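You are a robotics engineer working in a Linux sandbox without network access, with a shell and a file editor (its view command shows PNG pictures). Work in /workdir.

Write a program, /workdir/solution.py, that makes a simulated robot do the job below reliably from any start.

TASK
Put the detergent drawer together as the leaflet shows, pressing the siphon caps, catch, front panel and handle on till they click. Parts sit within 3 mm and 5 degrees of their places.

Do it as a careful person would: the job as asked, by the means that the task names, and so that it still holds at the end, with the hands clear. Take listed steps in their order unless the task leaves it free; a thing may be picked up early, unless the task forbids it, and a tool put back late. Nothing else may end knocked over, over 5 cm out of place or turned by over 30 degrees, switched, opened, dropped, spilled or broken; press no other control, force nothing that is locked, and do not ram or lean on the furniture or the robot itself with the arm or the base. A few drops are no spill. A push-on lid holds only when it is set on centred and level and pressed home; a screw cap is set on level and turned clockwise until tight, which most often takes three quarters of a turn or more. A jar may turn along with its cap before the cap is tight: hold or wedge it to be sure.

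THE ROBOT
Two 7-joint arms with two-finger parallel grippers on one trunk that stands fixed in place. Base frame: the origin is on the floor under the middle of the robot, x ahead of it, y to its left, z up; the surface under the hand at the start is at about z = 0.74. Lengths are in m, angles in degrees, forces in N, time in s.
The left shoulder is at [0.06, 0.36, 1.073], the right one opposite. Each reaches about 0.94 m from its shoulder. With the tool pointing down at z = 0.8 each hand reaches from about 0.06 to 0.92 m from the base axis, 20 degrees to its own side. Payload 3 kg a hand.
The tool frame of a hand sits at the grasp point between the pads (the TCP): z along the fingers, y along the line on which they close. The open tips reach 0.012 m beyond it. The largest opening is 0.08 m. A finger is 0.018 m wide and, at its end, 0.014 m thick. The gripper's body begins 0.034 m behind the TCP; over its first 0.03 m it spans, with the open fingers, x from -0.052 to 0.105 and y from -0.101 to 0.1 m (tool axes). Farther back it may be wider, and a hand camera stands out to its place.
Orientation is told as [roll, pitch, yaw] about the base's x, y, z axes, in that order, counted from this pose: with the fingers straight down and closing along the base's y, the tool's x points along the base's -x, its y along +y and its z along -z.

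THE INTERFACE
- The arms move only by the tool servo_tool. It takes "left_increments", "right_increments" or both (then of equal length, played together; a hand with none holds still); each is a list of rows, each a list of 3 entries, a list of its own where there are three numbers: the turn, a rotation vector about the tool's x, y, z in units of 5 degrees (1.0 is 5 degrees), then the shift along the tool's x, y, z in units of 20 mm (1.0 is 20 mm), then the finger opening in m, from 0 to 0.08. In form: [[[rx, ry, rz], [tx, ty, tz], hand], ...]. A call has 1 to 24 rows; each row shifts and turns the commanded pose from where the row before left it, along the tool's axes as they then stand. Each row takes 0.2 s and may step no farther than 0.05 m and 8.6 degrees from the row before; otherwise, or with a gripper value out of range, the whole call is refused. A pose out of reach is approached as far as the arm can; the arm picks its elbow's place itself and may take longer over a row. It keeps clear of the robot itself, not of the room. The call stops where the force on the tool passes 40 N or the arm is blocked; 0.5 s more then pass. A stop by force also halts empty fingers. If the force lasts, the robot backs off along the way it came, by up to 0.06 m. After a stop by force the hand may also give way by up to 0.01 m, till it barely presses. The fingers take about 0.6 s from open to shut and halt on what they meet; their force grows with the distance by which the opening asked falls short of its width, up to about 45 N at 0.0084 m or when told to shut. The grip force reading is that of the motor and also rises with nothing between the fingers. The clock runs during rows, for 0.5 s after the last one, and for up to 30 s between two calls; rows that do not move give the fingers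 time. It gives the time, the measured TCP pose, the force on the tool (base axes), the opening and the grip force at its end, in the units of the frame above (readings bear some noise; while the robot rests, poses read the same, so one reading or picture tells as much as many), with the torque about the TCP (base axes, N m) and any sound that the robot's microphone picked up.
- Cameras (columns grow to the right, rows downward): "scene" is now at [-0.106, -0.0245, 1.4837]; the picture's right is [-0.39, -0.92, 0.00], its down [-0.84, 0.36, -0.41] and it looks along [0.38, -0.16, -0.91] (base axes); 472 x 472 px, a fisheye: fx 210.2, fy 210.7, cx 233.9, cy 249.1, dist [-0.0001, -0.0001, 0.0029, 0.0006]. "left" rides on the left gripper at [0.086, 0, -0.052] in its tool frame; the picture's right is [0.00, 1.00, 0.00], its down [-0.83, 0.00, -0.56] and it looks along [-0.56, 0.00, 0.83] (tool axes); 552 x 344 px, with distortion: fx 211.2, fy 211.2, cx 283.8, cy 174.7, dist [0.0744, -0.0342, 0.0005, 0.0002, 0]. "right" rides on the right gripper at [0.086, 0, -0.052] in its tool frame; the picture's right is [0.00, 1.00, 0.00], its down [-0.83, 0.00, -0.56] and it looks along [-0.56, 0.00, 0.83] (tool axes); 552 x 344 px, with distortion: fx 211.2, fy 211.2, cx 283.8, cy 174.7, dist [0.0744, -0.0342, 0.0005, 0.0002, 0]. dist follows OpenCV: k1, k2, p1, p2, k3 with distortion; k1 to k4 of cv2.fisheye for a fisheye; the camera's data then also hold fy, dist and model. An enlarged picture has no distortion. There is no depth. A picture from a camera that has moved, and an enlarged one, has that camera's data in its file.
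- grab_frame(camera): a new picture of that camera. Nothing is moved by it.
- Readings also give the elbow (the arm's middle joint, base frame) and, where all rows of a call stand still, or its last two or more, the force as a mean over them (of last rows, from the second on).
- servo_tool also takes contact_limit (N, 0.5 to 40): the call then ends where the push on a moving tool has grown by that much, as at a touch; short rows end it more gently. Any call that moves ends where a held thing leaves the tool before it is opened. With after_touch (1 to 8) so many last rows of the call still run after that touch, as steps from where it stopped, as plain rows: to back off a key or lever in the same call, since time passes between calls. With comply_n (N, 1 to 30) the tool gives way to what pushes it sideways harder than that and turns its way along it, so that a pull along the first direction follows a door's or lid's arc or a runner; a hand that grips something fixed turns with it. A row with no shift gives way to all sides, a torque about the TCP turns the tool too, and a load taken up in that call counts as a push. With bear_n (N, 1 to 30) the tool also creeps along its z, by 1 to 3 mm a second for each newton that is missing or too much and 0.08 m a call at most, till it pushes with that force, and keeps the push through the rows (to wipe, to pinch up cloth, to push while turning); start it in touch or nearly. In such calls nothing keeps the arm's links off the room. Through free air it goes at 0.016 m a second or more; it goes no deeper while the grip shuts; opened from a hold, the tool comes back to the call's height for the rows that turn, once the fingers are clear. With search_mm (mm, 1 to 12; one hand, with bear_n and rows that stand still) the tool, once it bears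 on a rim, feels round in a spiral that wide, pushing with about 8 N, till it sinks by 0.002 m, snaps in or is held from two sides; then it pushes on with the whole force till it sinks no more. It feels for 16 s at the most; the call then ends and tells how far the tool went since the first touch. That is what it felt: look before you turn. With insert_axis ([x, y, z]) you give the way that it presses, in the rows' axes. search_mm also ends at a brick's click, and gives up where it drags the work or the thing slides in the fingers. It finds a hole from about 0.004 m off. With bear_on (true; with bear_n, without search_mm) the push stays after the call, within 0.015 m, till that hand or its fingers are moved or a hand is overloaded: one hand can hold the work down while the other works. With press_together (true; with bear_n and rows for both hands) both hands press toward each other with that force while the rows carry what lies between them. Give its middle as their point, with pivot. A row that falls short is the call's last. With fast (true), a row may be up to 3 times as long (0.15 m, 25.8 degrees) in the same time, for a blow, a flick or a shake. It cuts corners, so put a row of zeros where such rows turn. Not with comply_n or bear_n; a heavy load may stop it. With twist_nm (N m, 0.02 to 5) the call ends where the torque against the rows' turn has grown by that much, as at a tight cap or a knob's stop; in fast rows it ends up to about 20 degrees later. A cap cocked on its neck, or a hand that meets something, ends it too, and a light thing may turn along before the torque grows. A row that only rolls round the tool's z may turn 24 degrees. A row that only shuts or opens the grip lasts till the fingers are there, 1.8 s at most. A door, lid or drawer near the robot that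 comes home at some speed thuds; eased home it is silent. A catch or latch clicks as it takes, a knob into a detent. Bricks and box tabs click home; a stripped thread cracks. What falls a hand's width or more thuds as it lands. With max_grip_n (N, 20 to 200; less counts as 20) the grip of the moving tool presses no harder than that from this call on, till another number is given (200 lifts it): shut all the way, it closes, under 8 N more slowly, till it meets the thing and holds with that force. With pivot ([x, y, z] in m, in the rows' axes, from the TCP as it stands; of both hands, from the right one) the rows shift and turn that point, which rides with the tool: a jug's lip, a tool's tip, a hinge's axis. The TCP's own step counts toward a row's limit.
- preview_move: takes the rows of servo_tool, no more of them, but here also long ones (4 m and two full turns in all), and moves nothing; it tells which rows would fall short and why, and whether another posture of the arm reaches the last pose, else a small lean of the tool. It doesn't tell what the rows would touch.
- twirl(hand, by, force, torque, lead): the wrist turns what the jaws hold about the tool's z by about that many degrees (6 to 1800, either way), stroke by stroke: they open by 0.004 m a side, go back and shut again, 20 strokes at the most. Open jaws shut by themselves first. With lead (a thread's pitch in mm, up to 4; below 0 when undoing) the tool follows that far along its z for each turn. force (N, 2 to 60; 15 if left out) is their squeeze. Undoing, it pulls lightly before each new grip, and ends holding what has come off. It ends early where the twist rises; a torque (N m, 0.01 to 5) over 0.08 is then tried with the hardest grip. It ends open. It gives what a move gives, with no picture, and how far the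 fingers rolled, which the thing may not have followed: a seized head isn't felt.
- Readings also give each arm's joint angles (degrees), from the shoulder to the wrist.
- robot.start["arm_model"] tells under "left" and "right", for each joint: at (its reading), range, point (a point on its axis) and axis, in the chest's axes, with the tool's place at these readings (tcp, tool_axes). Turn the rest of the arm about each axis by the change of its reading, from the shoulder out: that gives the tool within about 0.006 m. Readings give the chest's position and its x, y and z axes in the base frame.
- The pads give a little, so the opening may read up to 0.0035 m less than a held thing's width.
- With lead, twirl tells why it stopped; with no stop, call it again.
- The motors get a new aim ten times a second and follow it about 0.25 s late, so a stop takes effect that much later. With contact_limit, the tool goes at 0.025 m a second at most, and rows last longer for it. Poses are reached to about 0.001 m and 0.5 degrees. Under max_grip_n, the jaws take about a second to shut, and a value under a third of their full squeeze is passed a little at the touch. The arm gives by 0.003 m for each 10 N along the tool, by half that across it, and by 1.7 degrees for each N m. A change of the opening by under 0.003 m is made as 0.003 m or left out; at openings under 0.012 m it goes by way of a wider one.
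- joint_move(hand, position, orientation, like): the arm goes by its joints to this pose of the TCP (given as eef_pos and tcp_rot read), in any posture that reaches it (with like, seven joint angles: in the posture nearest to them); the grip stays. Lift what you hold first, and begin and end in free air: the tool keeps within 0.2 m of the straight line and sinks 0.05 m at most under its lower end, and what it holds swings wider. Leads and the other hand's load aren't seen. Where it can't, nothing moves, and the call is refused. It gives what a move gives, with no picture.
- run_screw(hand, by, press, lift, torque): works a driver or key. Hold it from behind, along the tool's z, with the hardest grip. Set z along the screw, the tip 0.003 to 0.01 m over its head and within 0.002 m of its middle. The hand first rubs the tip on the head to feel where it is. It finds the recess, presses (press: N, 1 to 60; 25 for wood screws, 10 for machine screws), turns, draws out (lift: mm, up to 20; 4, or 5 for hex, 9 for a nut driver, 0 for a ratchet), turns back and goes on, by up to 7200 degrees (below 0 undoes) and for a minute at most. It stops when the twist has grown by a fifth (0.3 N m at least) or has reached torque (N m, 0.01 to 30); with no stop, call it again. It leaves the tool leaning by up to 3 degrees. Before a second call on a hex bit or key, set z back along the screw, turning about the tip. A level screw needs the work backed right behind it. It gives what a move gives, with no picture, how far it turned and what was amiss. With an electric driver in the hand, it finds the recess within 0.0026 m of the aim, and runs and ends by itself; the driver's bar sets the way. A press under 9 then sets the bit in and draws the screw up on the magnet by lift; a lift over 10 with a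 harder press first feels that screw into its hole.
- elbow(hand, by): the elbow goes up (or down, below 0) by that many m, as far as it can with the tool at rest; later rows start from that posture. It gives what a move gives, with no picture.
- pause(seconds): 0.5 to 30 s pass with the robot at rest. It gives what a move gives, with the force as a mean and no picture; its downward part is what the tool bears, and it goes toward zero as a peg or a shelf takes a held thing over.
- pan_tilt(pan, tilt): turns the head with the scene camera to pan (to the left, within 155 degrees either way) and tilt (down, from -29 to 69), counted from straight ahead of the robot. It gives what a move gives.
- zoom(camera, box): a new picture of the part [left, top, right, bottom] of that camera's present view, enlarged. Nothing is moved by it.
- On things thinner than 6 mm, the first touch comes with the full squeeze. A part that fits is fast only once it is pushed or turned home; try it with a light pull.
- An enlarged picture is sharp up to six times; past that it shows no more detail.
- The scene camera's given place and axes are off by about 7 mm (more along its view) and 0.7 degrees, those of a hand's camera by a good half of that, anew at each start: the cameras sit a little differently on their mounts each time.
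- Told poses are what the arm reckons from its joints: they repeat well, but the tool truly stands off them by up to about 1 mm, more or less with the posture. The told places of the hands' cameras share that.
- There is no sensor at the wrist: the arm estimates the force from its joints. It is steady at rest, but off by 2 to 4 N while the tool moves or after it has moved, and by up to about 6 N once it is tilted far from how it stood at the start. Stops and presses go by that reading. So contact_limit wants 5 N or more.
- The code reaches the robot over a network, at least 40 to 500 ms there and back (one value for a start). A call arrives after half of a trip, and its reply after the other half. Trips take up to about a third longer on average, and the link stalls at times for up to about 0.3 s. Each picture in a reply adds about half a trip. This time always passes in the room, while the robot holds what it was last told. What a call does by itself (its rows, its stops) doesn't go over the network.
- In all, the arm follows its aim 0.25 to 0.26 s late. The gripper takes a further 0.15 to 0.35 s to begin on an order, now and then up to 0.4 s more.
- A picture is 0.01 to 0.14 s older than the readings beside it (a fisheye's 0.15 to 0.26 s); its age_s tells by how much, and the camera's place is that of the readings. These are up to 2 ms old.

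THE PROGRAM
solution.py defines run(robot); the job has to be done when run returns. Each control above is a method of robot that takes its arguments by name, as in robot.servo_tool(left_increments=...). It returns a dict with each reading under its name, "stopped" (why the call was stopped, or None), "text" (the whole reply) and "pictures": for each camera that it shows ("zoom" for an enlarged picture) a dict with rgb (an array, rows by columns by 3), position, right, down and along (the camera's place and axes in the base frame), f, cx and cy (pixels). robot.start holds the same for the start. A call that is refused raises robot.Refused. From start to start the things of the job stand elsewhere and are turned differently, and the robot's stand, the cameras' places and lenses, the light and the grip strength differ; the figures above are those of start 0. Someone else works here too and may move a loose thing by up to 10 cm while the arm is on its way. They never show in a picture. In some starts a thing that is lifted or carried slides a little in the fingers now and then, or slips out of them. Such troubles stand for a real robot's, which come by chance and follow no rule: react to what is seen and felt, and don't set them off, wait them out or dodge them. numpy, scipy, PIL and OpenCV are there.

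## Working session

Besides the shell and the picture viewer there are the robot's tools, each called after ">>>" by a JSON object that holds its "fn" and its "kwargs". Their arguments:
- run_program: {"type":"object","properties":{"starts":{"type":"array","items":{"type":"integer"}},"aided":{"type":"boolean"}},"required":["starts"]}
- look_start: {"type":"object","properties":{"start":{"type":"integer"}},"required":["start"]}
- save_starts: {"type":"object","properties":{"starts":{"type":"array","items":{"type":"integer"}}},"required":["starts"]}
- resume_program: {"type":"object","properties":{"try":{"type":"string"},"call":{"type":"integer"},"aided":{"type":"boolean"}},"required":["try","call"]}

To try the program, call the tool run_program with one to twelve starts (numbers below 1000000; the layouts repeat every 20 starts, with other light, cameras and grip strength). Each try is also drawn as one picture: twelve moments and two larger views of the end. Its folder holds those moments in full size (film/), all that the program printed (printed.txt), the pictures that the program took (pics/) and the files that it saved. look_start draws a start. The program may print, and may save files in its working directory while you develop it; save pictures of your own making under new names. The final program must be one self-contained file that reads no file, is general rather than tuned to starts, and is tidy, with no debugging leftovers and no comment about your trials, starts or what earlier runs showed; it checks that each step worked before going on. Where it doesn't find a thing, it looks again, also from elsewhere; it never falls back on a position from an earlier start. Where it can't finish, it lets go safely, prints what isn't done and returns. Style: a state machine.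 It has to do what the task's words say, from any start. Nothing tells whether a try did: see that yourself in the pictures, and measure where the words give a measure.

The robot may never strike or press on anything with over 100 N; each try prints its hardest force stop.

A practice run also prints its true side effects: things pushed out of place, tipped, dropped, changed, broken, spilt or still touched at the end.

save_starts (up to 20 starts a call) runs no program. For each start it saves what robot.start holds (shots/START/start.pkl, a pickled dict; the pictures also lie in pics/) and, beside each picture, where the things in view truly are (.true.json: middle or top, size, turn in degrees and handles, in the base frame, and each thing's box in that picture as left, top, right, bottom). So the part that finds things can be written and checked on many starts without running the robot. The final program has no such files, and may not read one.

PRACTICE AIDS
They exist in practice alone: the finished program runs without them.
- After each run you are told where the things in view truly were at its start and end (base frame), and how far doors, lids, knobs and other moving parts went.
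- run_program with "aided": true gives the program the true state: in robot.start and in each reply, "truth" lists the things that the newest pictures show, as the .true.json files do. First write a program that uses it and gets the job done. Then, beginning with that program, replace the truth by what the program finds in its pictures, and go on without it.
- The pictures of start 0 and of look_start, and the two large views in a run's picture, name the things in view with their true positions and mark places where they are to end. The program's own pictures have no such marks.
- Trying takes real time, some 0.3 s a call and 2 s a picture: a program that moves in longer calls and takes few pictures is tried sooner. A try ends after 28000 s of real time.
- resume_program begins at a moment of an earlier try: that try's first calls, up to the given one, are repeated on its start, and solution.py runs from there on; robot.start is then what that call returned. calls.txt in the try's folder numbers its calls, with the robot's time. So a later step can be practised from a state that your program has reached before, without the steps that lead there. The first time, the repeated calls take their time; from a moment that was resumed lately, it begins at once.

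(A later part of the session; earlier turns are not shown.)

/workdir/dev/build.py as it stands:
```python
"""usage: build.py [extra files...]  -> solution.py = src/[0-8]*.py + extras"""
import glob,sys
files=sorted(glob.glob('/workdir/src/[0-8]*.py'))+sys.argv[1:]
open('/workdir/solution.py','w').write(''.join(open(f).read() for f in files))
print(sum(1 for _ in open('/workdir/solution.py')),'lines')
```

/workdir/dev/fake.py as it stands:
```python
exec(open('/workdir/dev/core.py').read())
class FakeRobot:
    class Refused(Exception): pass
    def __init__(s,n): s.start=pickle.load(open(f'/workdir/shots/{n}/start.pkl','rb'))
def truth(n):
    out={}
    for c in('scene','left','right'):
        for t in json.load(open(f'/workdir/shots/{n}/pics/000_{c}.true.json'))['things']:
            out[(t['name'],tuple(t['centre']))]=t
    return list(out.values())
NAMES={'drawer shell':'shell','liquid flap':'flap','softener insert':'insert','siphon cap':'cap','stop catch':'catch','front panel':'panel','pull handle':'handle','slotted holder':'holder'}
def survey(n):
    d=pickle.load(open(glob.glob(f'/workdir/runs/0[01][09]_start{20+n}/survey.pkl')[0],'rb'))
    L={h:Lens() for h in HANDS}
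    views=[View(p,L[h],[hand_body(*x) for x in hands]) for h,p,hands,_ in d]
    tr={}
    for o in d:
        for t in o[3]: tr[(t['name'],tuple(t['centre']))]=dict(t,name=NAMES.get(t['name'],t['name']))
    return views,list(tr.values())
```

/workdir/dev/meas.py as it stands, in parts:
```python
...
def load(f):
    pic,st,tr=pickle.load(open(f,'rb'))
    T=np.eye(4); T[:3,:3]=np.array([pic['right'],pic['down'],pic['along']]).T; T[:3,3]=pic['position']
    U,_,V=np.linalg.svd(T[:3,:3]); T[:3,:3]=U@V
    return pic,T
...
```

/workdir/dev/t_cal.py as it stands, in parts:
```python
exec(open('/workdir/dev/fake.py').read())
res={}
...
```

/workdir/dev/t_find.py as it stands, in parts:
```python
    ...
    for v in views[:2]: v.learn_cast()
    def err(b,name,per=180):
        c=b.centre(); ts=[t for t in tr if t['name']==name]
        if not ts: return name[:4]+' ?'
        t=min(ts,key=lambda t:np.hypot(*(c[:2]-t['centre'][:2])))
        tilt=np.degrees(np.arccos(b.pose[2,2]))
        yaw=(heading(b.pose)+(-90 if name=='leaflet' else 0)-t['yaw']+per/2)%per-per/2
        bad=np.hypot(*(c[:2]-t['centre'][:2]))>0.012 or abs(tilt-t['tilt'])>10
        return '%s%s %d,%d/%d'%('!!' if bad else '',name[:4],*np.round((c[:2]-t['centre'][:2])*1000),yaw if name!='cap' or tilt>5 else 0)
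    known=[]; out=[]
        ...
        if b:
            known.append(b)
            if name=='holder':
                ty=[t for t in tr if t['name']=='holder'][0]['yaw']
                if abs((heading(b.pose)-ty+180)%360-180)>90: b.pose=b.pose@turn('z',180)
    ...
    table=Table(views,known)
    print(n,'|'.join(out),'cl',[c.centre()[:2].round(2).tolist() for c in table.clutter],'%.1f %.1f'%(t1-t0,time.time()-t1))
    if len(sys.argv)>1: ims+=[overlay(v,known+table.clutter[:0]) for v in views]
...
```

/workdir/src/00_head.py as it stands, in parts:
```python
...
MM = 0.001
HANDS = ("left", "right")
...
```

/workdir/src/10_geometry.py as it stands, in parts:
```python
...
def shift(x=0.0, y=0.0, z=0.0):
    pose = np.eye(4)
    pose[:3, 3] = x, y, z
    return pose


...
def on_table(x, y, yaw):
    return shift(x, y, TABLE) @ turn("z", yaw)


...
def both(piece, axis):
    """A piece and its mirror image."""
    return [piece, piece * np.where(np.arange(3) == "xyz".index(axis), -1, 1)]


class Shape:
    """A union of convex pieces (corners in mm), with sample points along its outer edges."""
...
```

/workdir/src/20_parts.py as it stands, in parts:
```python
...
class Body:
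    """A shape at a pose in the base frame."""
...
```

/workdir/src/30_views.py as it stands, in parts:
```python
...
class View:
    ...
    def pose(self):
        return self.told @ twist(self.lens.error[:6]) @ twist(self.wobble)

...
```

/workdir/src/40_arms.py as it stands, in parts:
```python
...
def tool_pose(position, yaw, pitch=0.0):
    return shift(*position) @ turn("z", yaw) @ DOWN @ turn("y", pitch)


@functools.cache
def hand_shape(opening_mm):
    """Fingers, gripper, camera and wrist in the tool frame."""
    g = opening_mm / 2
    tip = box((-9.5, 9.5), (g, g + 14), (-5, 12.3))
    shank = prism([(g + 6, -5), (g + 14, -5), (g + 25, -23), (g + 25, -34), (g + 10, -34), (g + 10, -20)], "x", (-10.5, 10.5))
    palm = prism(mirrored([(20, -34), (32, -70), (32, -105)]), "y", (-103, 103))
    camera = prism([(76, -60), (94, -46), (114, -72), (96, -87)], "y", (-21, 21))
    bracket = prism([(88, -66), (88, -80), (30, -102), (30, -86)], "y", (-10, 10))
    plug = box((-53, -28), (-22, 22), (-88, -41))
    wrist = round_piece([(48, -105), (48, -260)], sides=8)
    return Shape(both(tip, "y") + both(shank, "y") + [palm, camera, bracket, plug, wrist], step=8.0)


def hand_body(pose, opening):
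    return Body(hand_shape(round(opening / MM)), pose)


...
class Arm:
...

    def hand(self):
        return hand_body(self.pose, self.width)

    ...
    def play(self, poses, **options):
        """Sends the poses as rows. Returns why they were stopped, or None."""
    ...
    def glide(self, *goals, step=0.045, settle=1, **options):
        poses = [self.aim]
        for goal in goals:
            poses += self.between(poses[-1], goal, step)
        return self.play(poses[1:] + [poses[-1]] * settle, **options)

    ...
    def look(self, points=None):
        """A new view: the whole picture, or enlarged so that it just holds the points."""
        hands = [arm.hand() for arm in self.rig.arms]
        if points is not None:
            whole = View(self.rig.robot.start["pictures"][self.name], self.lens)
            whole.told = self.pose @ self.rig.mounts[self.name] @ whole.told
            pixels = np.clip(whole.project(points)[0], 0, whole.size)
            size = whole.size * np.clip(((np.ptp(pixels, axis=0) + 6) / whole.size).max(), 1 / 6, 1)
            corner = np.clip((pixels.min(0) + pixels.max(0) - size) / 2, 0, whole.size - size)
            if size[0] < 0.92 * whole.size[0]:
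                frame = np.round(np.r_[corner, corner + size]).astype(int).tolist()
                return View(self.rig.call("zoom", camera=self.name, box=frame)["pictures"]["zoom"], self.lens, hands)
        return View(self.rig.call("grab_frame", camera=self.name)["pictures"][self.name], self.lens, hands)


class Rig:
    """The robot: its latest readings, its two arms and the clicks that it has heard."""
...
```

```bash
cd /workdir && python3 - <<'E'
p='src/40_arms.py'; s=open(p).read()
s=s.replace('''def hand_shape(opening_mm):
    """Fingers, gripper, camera and wrist in the tool frame."""''','''def hand_shape(opening_mm, whole):
    """The fingers in the tool frame; with the gripper, camera and wrist if the whole hand is wanted."""''')
s=s.replace('''    return Shape(both(tip, "y") + both(shank, "y") + [palm, camera, bracket, plug, wrist], step=8.0)


def hand_body(pose, opening):
    return Body(hand_shape(round(opening / MM)), pose)
''','''    return Shape(both(tip, "y") + both(shank, "y") + [palm, camera, bracket, plug, wrist] * whole, step=8.0)


def hand_body(pose, opening, whole=True):
    return Body(hand_shape(round(opening / MM), whole), pose)
''')
s=s.replace('''    def hand(self):
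        return hand_body(self.pose, self.width)''','''    def hand(self, whole=True):
        return hand_body(self.pose, self.width, whole)''')
s=s.replace("hands = [arm.hand() for arm in self.rig.arms]","hands = [arm.hand(whole=arm is not self) for arm in self.rig.arms]")
open(p,'w').write(s)
p='dev/fake.py'; s=open(p).read()
s=s.replace("[hand_body(*x) for x in hands]","[hand_body(*x,whole=g!=h) for x,g in zip(hands,HANDS)]")
open(p,'w').write(s)
E
python3 dev/t_cal.py | sed 's/np\.//g'
```

```text
0 [True_, True_] [1.35 1.5  2.87 2.91] [0.37 0.44 0.32 0.39] [0.35 0.43 0.31 0.38] w [0.33 0.19 0.38 0.15] 3.2
1 [True_, False_] [1.25 1.44 2.44 2.43] [0.35 0.37 0.37 0.38] [0.34 0.35 0.37 0.37] w [0.34 0.14 0.38 0.1 ] 3.3
2 [True_, True_] [1.43 1.24 2.69 2.75] [0.32 0.38 0.39 0.35] [0.32 0.37 0.39 0.35] w [0.38 0.13 0.44 0.07] 3.3
3 [True_, True_] [1.34 1.49 2.63 2.71] [0.38 0.4  0.37 0.36] [0.38 0.39 0.37 0.35] w [0.21 0.28 0.18 0.26] 3.3
4 [True_, True_] [1.67 1.4  2.63 2.73] [0.43 0.42 0.42 0.4 ] [0.42 0.42 0.39 0.39] w [0.41 0.08 0.39 0.11] 3.3
5 [True_, True_] [1.34 1.45 2.41 2.45] [0.32 0.38 0.33 0.43] [0.31 0.38 0.32 0.42] w [0.29 0.29 0.33 0.32] 3.3
6 [True_, True_] [1.33 1.44 2.71 2.86] [0.38 0.38 0.35 0.33] [0.38 0.38 0.36 0.31] w [0.49 0.11 0.46 0.11] 3.2
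7 [True_, True_] [1.46 1.33 2.62 2.77] [0.41 0.36 0.36 0.37] [0.4  0.36 0.36 0.35] w [0.32 0.3  0.28 0.37] 3.1
8 [True_, True_] [1.38 1.57 2.7  2.79] [0.35 0.38 0.42 0.41] [0.34 0.38 0.43 0.41] w [0.44 0.38 0.46 0.38] 3.3
9 [True_, True_] [1.28 1.39 2.61 2.73] [0.36 0.38 0.33 0.33] [0.36 0.38 0.33 0.32] w [0.19 0.16 0.23 0.15] 3.4
10 [True_, True_] [1.23 1.39 2.58 2.66] [0.39 0.32 0.36 0.33] [0.39 0.32 0.36 0.33] w [0.29 0.16 0.3  0.19] 3.5
11 [True_, True_] [1.33 1.13 2.31 2.45] [0.36 0.32 0.35 0.31] [0.35 0.31 0.35 0.31] w [0.45 0.24 0.47 0.22] 3.6
12 [True_, True_] [1.37 1.24 2.6  2.77] [0.33 0.34 0.33 0.38] [0.32 0.34 0.33 0.38] w [0.67 0.2  0.77 0.17] 3.6
13 [True_, False_] [1.36 1.53 2.69 2.64] [0.42 0.39 0.38 0.35] [0.42 0.38 0.37 0.34] w [0.32 0.17 0.37 0.15] 3.7
14 [True_, True_] [1.31 1.43 2.68 2.73] [0.39 0.36 0.3  0.4 ] [0.38 0.37 0.29 0.4 ] w [0.22 0.05 0.24 0.07] 3.5
15 [True_, False_] [1.29 1.54 2.48 2.46] [0.39 0.42 0.38 0.38] [0.38 0.41 0.37 0.38] w [0.51 0.19 0.55 0.18] 3.6
16 [True_, True_] [1.42 1.23 2.98 3.  ] [0.34 0.36 0.4  0.34] [0.33 0.37 0.39 0.34] w [0.39 0.14 0.41 0.15] 3.5
17 [True_, True_] [1.47 1.33 2.97 3.06] [0.4  0.36 0.38 0.34] [0.4  0.36 0.38 0.32] w [0.55 0.3  0.57 0.31] 3.5
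18 [True_, True_] [1.32 1.46 2.4  2.46] [0.32 0.43 0.37 0.36] [0.31 0.42 0.36 0.35] w [0.24 0.36 0.31 0.37] 3.5
19 [True_, True_] [1.7  1.59 2.57 2.67] [0.45 0.47 0.4  0.41] [0.45 0.47 0.32 0.37] w [0.27 0.11 0.22 0.09] 3.4
```

```bash
cd /workdir && python3 - <<'E'
p='dev/t_find.py'; s=open(p).read()
s=s.replace("    def err(","    for v,e in zip(views,pickle.load(open('/workdir/dev/survey_cal.pkl','rb'))[n]): v.lens.error=e\n    def err(")
s=s.replace("yaw if name!='cap' or tilt>5 else 0)","(yaw+90+180)%360-180 if name=='cap' and tilt>5 else 0 if name=='cap' else yaw)")
s=s.replace("            known.append(b)\n","            known.append(b)\n            tt=[t for t in tr if t['name']==name][0]; b.pose=on_table(*tt['centre'][:2],tt['yaw'])@shift(0,.0035*(name=='shell'),0)\n")
s=s.replace("print(n,'|'.join(out)","print(n,'|'.join(out[3:])")
open(p,'w').write(s)
E
python3 dev/t_find.py; python3 dev/t_find.py 12 16 >/dev/null
```

```text
0 inse -2,0/-5 q0.66|cap -1,0/-4 q0.70|cap -1,-1/0 q0.65|catc -3,-1/0 q0.61|!!hand 435,567/34 q0.35 cl [] 2.2 1.5
1 inse 1,-1/3 q0.68|cap -1,0/0 q0.60|cap 0,-1/0 q0.59|catc 0,0/-4 q0.54|hand -1,0/-5 q0.37 cl [] 2.1 1.5
2 inse 0,-1/-4 q0.61|cap 0,-1/7 q0.66|cap 0,-1/0 q0.54|catc 1,0/4 q0.56|hand 1,0/2 q0.46 cl [[1.05, -0.57]] 2.0 1.9
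3 inse -1,2/2 q0.68|cap 0,1/-6 q0.69|cap -1,1/5 q0.68|catc 0,1/7 q0.57|hand 1,1/7 q0.50 cl [] 2.0 1.4
4 inse 1,0/2 q0.66|cap 0,0/4 q0.64|cap 2,-1/0 q0.62|catc 0,-2/-3 q0.60|hand 1,-1/1 q0.32 cl [] 2.0 1.2
5 inse 0,0/-8 q0.50|cap -1,-1/3 q0.63|cap 0,0/0 q0.41|catc 4,0/0 q0.63|!!hand 1,-9/-1 q0.21 cl [] 2.1 1.5
6 inse -1,0/-7 q0.53|cap 0,-1/6 q0.73|cap 0,-1/0 q0.47|catc 1,-1/8 q0.61|hand -1,-3/-5 q0.42 cl [] 2.0 2.2
7 inse -3,2/-5 q0.66|cap -1,0/-5 q0.65|cap 0,0/0 q0.59|catc 0,0/4 q0.60|hand -2,-2/6 q0.51 cl [] 2.0 1.7
8 inse -1,0/-1 q0.58|cap -1,-2/1 q0.63|cap -1,-1/0 q0.55|catc 0,1/-2 q0.53|hand 0,-4/-8 q0.22 cl [] 2.0 1.2
9 inse -1,0/3 q0.64|cap 0,0/3 q0.66|cap 0,-1/-7 q0.56|catc 1,0/-7 q0.62|hand 2,-1/-4 q0.35 cl [] 2.0 1.2
10 inse -1,-2/6 q0.67|cap -1,-1/5 q0.69|cap -2,-1/0 q0.58|catc -1,-1/3 q0.56|hand -1,-1/-2 q0.60 cl [] 2.0 2.1
11 inse 0,-2/6 q0.67|cap -1,-1/0 q0.60|cap -1,-1/0 q0.64|catc 0,1/-6 q0.57|!!hand 2,-2/-177 q0.27 cl [] 2.0 1.2
12 inse 1,2/2 q0.64|cap 0,0/-5 q0.65|cap 0,-1/1 q0.63|catc 0,0/-4 q0.60|hand 1,-5/9 q0.48 cl [] 2.0 2.2
13 inse -1,-1/3 q0.65|cap 0,0/0 q0.64|cap 1,1/0 q0.47|catc 1,1/2 q0.62|hand 1,0/-2 q0.41 cl [] 2.0 1.5
14 inse 1,-1/6 q0.48|cap -1,-1/8 q0.60|cap -1,0/0 q0.56|catc -1,1/-6 q0.58|hand -1,1/-3 q0.54 cl [] 2.0 1.2
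15 inse 0,2/-5 q0.62|cap 0,0/0 q0.61|cap 1,0/0 q0.57|catc 1,1/6 q0.51|hand 0,2/1 q0.46 cl [[1.08, -0.53]] 2.1 2.2
16 inse 1,1/8 q0.65|cap 0,0/4 q0.65|cap 1,0/0 q0.58|!!catc 0,2/-8 q0.62|hand 0,2/-2 q0.55 cl [] 2.0 1.2
17 inse 1,1/7 q0.61|cap 1,1/0 q0.75|cap 1,0/0 q0.61|catc 1,1/-7 q0.66|hand 2,2/3 q0.55 cl [] 2.0 1.5
18 inse 1,2/-3 q0.71|cap 1,1/6 q0.68|cap 0,-1/0 q0.61|catc 0,0/-4 q0.69|hand 1,1/-2 q0.61 cl [] 2.1 1.2
19 inse 1,1/5 q0.68|cap 0,1/-1 q0.69|cap 0,0/0 q0.68|catc 0,0/-1 q0.74|hand 0,0/-2 q0.42 cl [] 2.0 1.2
```

View /tmp/a.png

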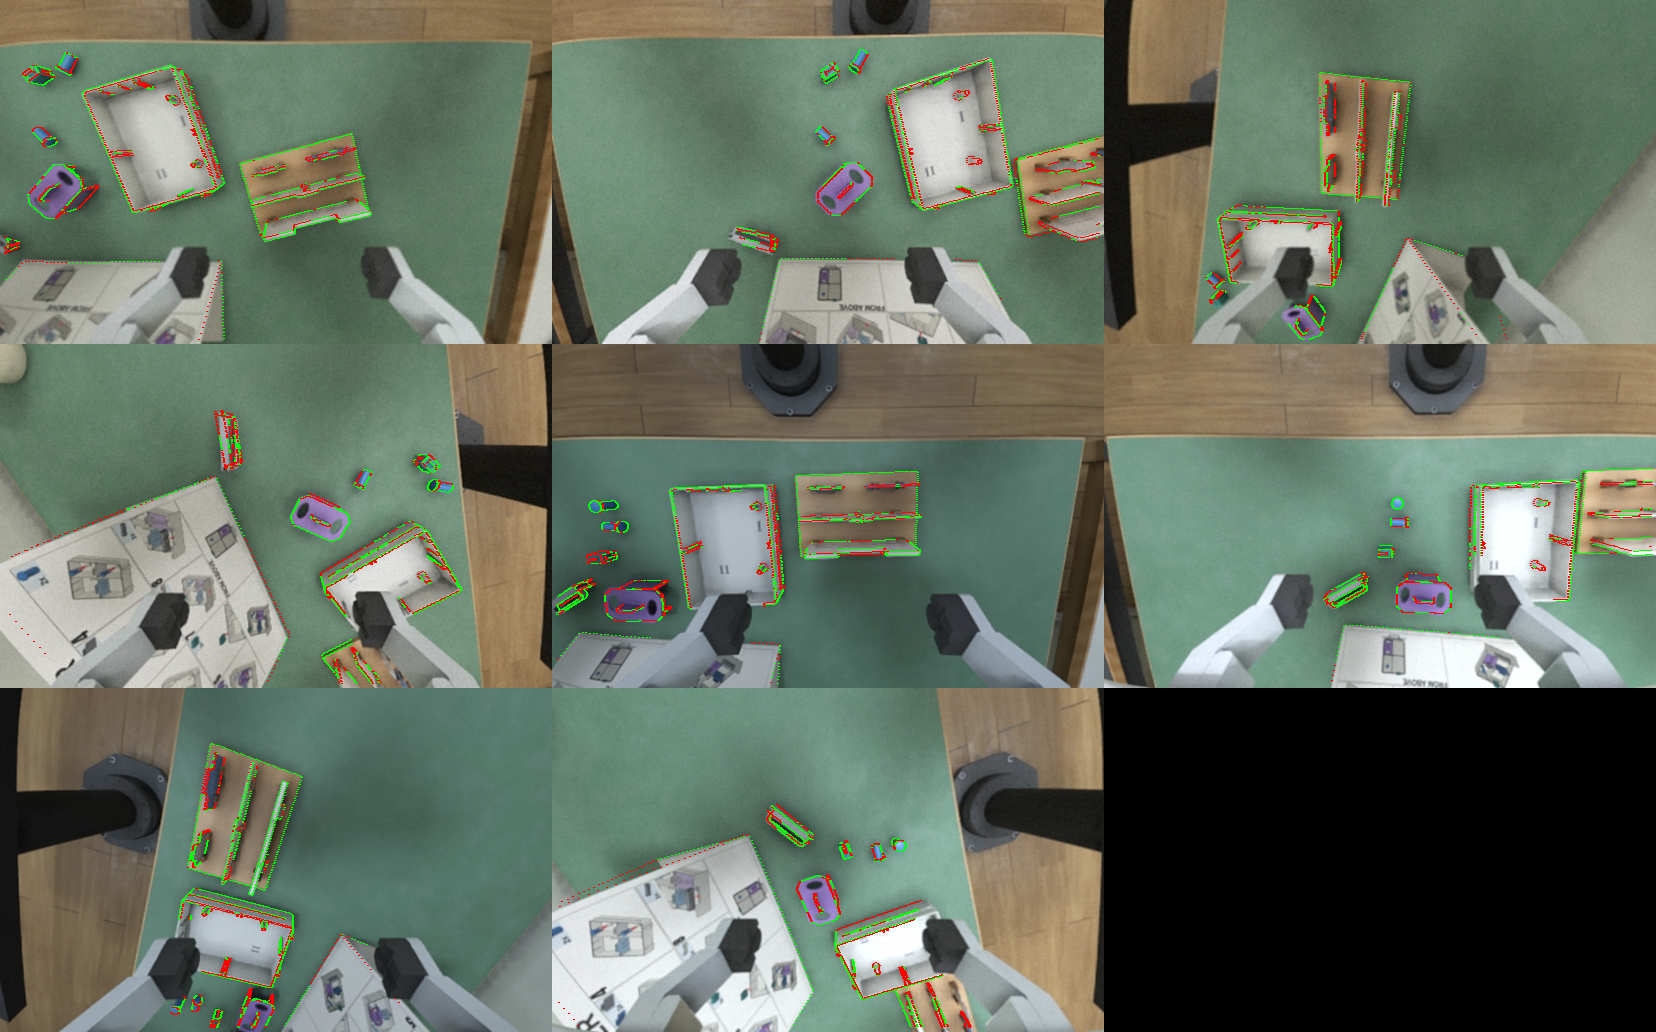

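```bash
cd /workdir
cat > dev/exp4.py <<'E'

def run(robot):
    rig=Rig(robot); L,R=rig.arms
    f=open('log.txt','w')
    def e(): 
        d=R.pose[:3,3]-R.aim[:3,3]; r=np.degrees(Rotation.from_matrix(R.pose[:3,:3]@R.aim[:3,:3].T).as_rotvec())
        return '(%.1f %.1f %.1f|%.1f %.1f %.1f)'%(*(d*1000),*r)
    for T in (tool_pose((0.6,-0.1,0.97),30),tool_pose((0.7,-0.3,0.97),-70)):
      for tag,kw,settle,n in (('plain',{},0,5),('contact',dict(contact_limit=8),0,5),('settle',{},3,5),('1row',{},0,1)):
        R.glide(T,settle=3); out=[e()]
        for k in range(7):
            R.play([shift(0,0,-0.002*(i+1))@R.aim for i in range(n)]+[shift(0,0,-0.002*n)@R.aim]*settle,**kw); out.append(e())
        print(tag,*out,file=f)
      out=[]
      for k in range(6): R.play([R.aim]*2); out.append(e())
      print('zero',*out,file=f)
      for d in (0.0003,0.0012):
        out=[]
        for k in range(8): R.play([shift(d,0,0)@R.aim]*2); out.append(e())
        print('x',d,*out,file=f)
    f.close()
E
python3 dev/build.py dev/exp4.py
```

```text
986 lines
```

>>> {"fn": "run_program", "kwargs": {"starts": [1], "aided": true}}

```text
start 1: the program ran to its end; ended at 145 s after 108 calls; force stops 0; side effects: none; picture: runs/011_start1/film.png
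truly, at the start (base frame, m): drawer shell middle [0.546, -0.047, 0.765], turned -92.0 degrees; long divider middle [0.578, 0.221, 0.781], turned -15.0 degrees; short divider middle [0.51, 0.18, 0.781], turned -105.0 degrees; liquid flap middle [0.541, 0.291, 0.781], turned -105.0 degrees; softener insert middle [0.587, -0.227, 0.77], turned -108.0 degrees; siphon cap middle [0.542, -0.309, 0.756], turned -77.0 degrees; siphon cap middle [0.477, -0.235, 0.756], turned -81.0 degrees; stop catch middle [0.499, -0.39, 0.755], turned -56.0 degrees; front panel middle [0.635, 0.205, 0.788], turned -105.0 degrees; pull handle middle [0.593, -0.348, 0.754], turned -85.0 degrees; slotted holder middle [0.578, 0.221, 0.757], turned -105.0 degrees
truly, at the end (base frame, m): drawer shell middle [0.546, -0.047, 0.765], turned -92.0 degrees; long divider middle [0.578, 0.221, 0.781], turned -15.0 degrees; short divider middle [0.51, 0.18, 0.781], turned -105.0 degrees; liquid flap middle [0.541, 0.291, 0.781], turned -105.0 degrees; softener insert middle [0.587, -0.227, 0.77], turned -108.0 degrees; siphon cap middle [0.542, -0.309, 0.756], turned -77.0 degrees; siphon cap middle [0.477, -0.235, 0.756], turned -81.0 degrees; stop catch middle [0.499, -0.39, 0.755], turned -56.0 degrees; front panel middle [0.635, 0.205, 0.788], turned -105.0 degrees; pull handle middle [0.593, -0.348, 0.754], turned -85.0 degrees; slotted holder middle [0.578, 0.221, 0.757], turned -105.0 degrees; leaflet middle [0.869, -0.066, 0.873], turned -89.0 degrees
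```

```bash
cd /workdir; cat runs/011_start1/log.txt | sed 's/-0\.0/0/g; s/0\.0/0/g; s/0\./\./g'
```

```text
plain (-.1 -.2 -.5|.1 .2 -.2) (0 -.2 -.3|.1 .2 -.2) (.4 -.1 -.1|.1 .2 -.2) (.4 -.3 .3|.1 .2 -.2) (-.1 -.2 -.2|.1 .2 -.2) (.2 -.3 .1|.1 .2 -.2) (0 -.4 -.3|.1 .2 -.2) (.1 -.3 -.3|.1 .2 -.2)
contact (.1 -.3 -.1|.1 .2 -.2) (.1 -.2 .3|.1 .2 -.2) (.2 -.4 0|.1 .2 -.2) (.2 -.4 .1|.1 .2 -.2) (.5 -.3 -.5|.1 .2 -.2) (.7 -.2 -.6|.1 .2 -.2) (.1 -.2 -.5|.1 .2 -.2) (.4 -.1 -.3|.1 .2 -.2)
settle (.2 -.4 .2|.1 .2 -.2) (.2 0 -.1|.1 .2 -.2) (.5 -.2 .1|.1 .2 -.2) (.5 .1 -.1|.1 .2 -.2) (.2 .1 -.2|.1 .2 -.2) (-.1 0 -.1|.1 .2 -.2) (0 -.1 -.2|.1 .2 -.2) (.4 -.1 -.1|.1 .2 -.2)
1row (0 .1 -.1|.1 .2 -.2) (.2 .1 -.7|.1 .2 -.2) (0 -.2 -.5|.1 .2 -.2) (0 -.2 -.6|.1 .2 -.2) (.1 -.1 -.6|.1 .2 -.2) (.2 -.1 -.5|.1 .2 -.2) (.1 -.1 -.7|.1 .2 -.2) (.1 -.3 0|.1 .2 -.2)
zero (.1 -.2 0|.1 .2 -.2) (.1 -.2 .1|.1 .2 -.2) (.1 -.2 .1|.1 .2 -.2) (.1 -.2 .1|.1 .2 -.2) (.1 -.2 .1|.1 .2 -.2) (.1 -.2 .1|.1 .2 -.2)
x 0003 (-.2 -.2 .1|.1 .2 -.2) (.4 -.2 0|.1 .2 -.2) (.1 -.1 0|.1 .2 -.2) (-.3 -.1 0|.1 .2 -.2) (-.5 -.1 0|.1 .2 -.2) (.6 -.7 0|.1 .2 -.2) (.2 .5 -.2|.1 .2 -.2) (-.1 .4 -.2|.1 .2 -.2)
x 0012 (-.6 .4 0|.1 .2 -.2) (.4 .1 .1|.1 .2 -.2) (.2 -.1 -.2|.1 .2 -.2) (0 -.2 -.1|.1 .2 -.2) (-.1 .6 0|.1 .2 -.2) (-.3 .3 -.3|.1 .2 -.2) (-.5 .1 -.4|.1 .2 -.2) (0 .4 -.1|.1 .2 -.2)
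plain (.1 .5 -.4|.1 0 .2) (.2 .5 -.1|.1 .1 .2) (-.3 .3 .2|.1 0 .2) (-.1 .3 -.5|.1 .1 .2) (-.5 .1 -.4|.1 .1 .2) (-.1 .2 .1|.1 0 .2) (-.4 .4 0|.1 .1 .2) (-.1 .6 -.5|.1 0 .2)
contact (-.2 -.1 -.5|.1 0 .2) (-.1 0 -.1|.1 .1 .2) (.2 -.3 .1|.1 0 .2) (0 0 -.2|.1 .1 .2) (-.5 0 -.1|.1 .1 .2) (-.3 0 .1|.1 0 .2) (-.4 .1 -.1|.1 .1 .2) (-.1 .2 .2|.1 0 .2)
settle (-.5 0 -.7|.1 0 .2) (-.2 -.1 -.4|.1 0 .2) (-.1 -.2 -.3|.1 0 .2) (.1 -.2 .1|.1 0 .2) (0 -.1 0|.1 0 .2) (.2 0 -.1|.1 0 .2) (-.4 .2 .1|.1 0 .2) (.1 .2 .2|.1 0 .2)
1row (-.5 -.2 -.1|.1 0 .2) (-.4 -.3 -.1|.1 0 .2) (-.4 -.2 -.4|.1 0 .2) (-.3 -.1 -.4|.1 .1 .2) (-.3 -.2 -.4|.1 .1 .2) (-.2 -.3 -.7|.1 .1 .2) (-.4 -.3 .4|.1 0 .2) (-.2 -.3 -.4|.1 0 .2)
zero (-.3 -.3 -.4|.1 0 .2) (-.3 -.3 -.4|.1 0 .2) (-.3 -.3 -.4|.1 0 .2) (-.3 -.3 -.4|.1 0 .2) (-.3 -.3 -.4|.1 0 .2) (-.3 -.3 -.4|.1 0 .2)
x 0003 (-.6 -.3 -.4|.1 0 .2) (-.3 -.3 -.3|.1 0 .2) (-.6 -.3 -.2|.1 0 .2) (.3 -.5 -.3|.1 .1 .2) (0 -.4 -.2|.1 0 .2) (-.3 -.4 -.3|.1 0 .2) (.3 .4 -.2|.1 0 .2) (0 .4 -.2|.1 0 .2)
x 0012 (-.1 .3 -.2|.1 0 .2) (-.4 -.1 -.3|.1 0 .2) (.3 -.2 .3|.1 0 .2) (-.2 -.2 -.3|.1 0 .2) (-.3 .5 -.3|.1 .1 .2) (-.4 .5 -.2|.1 0 .2) (-.6 .3 -.1|.1 0 .2) (-.1 0 0|.1 0 .2)
```

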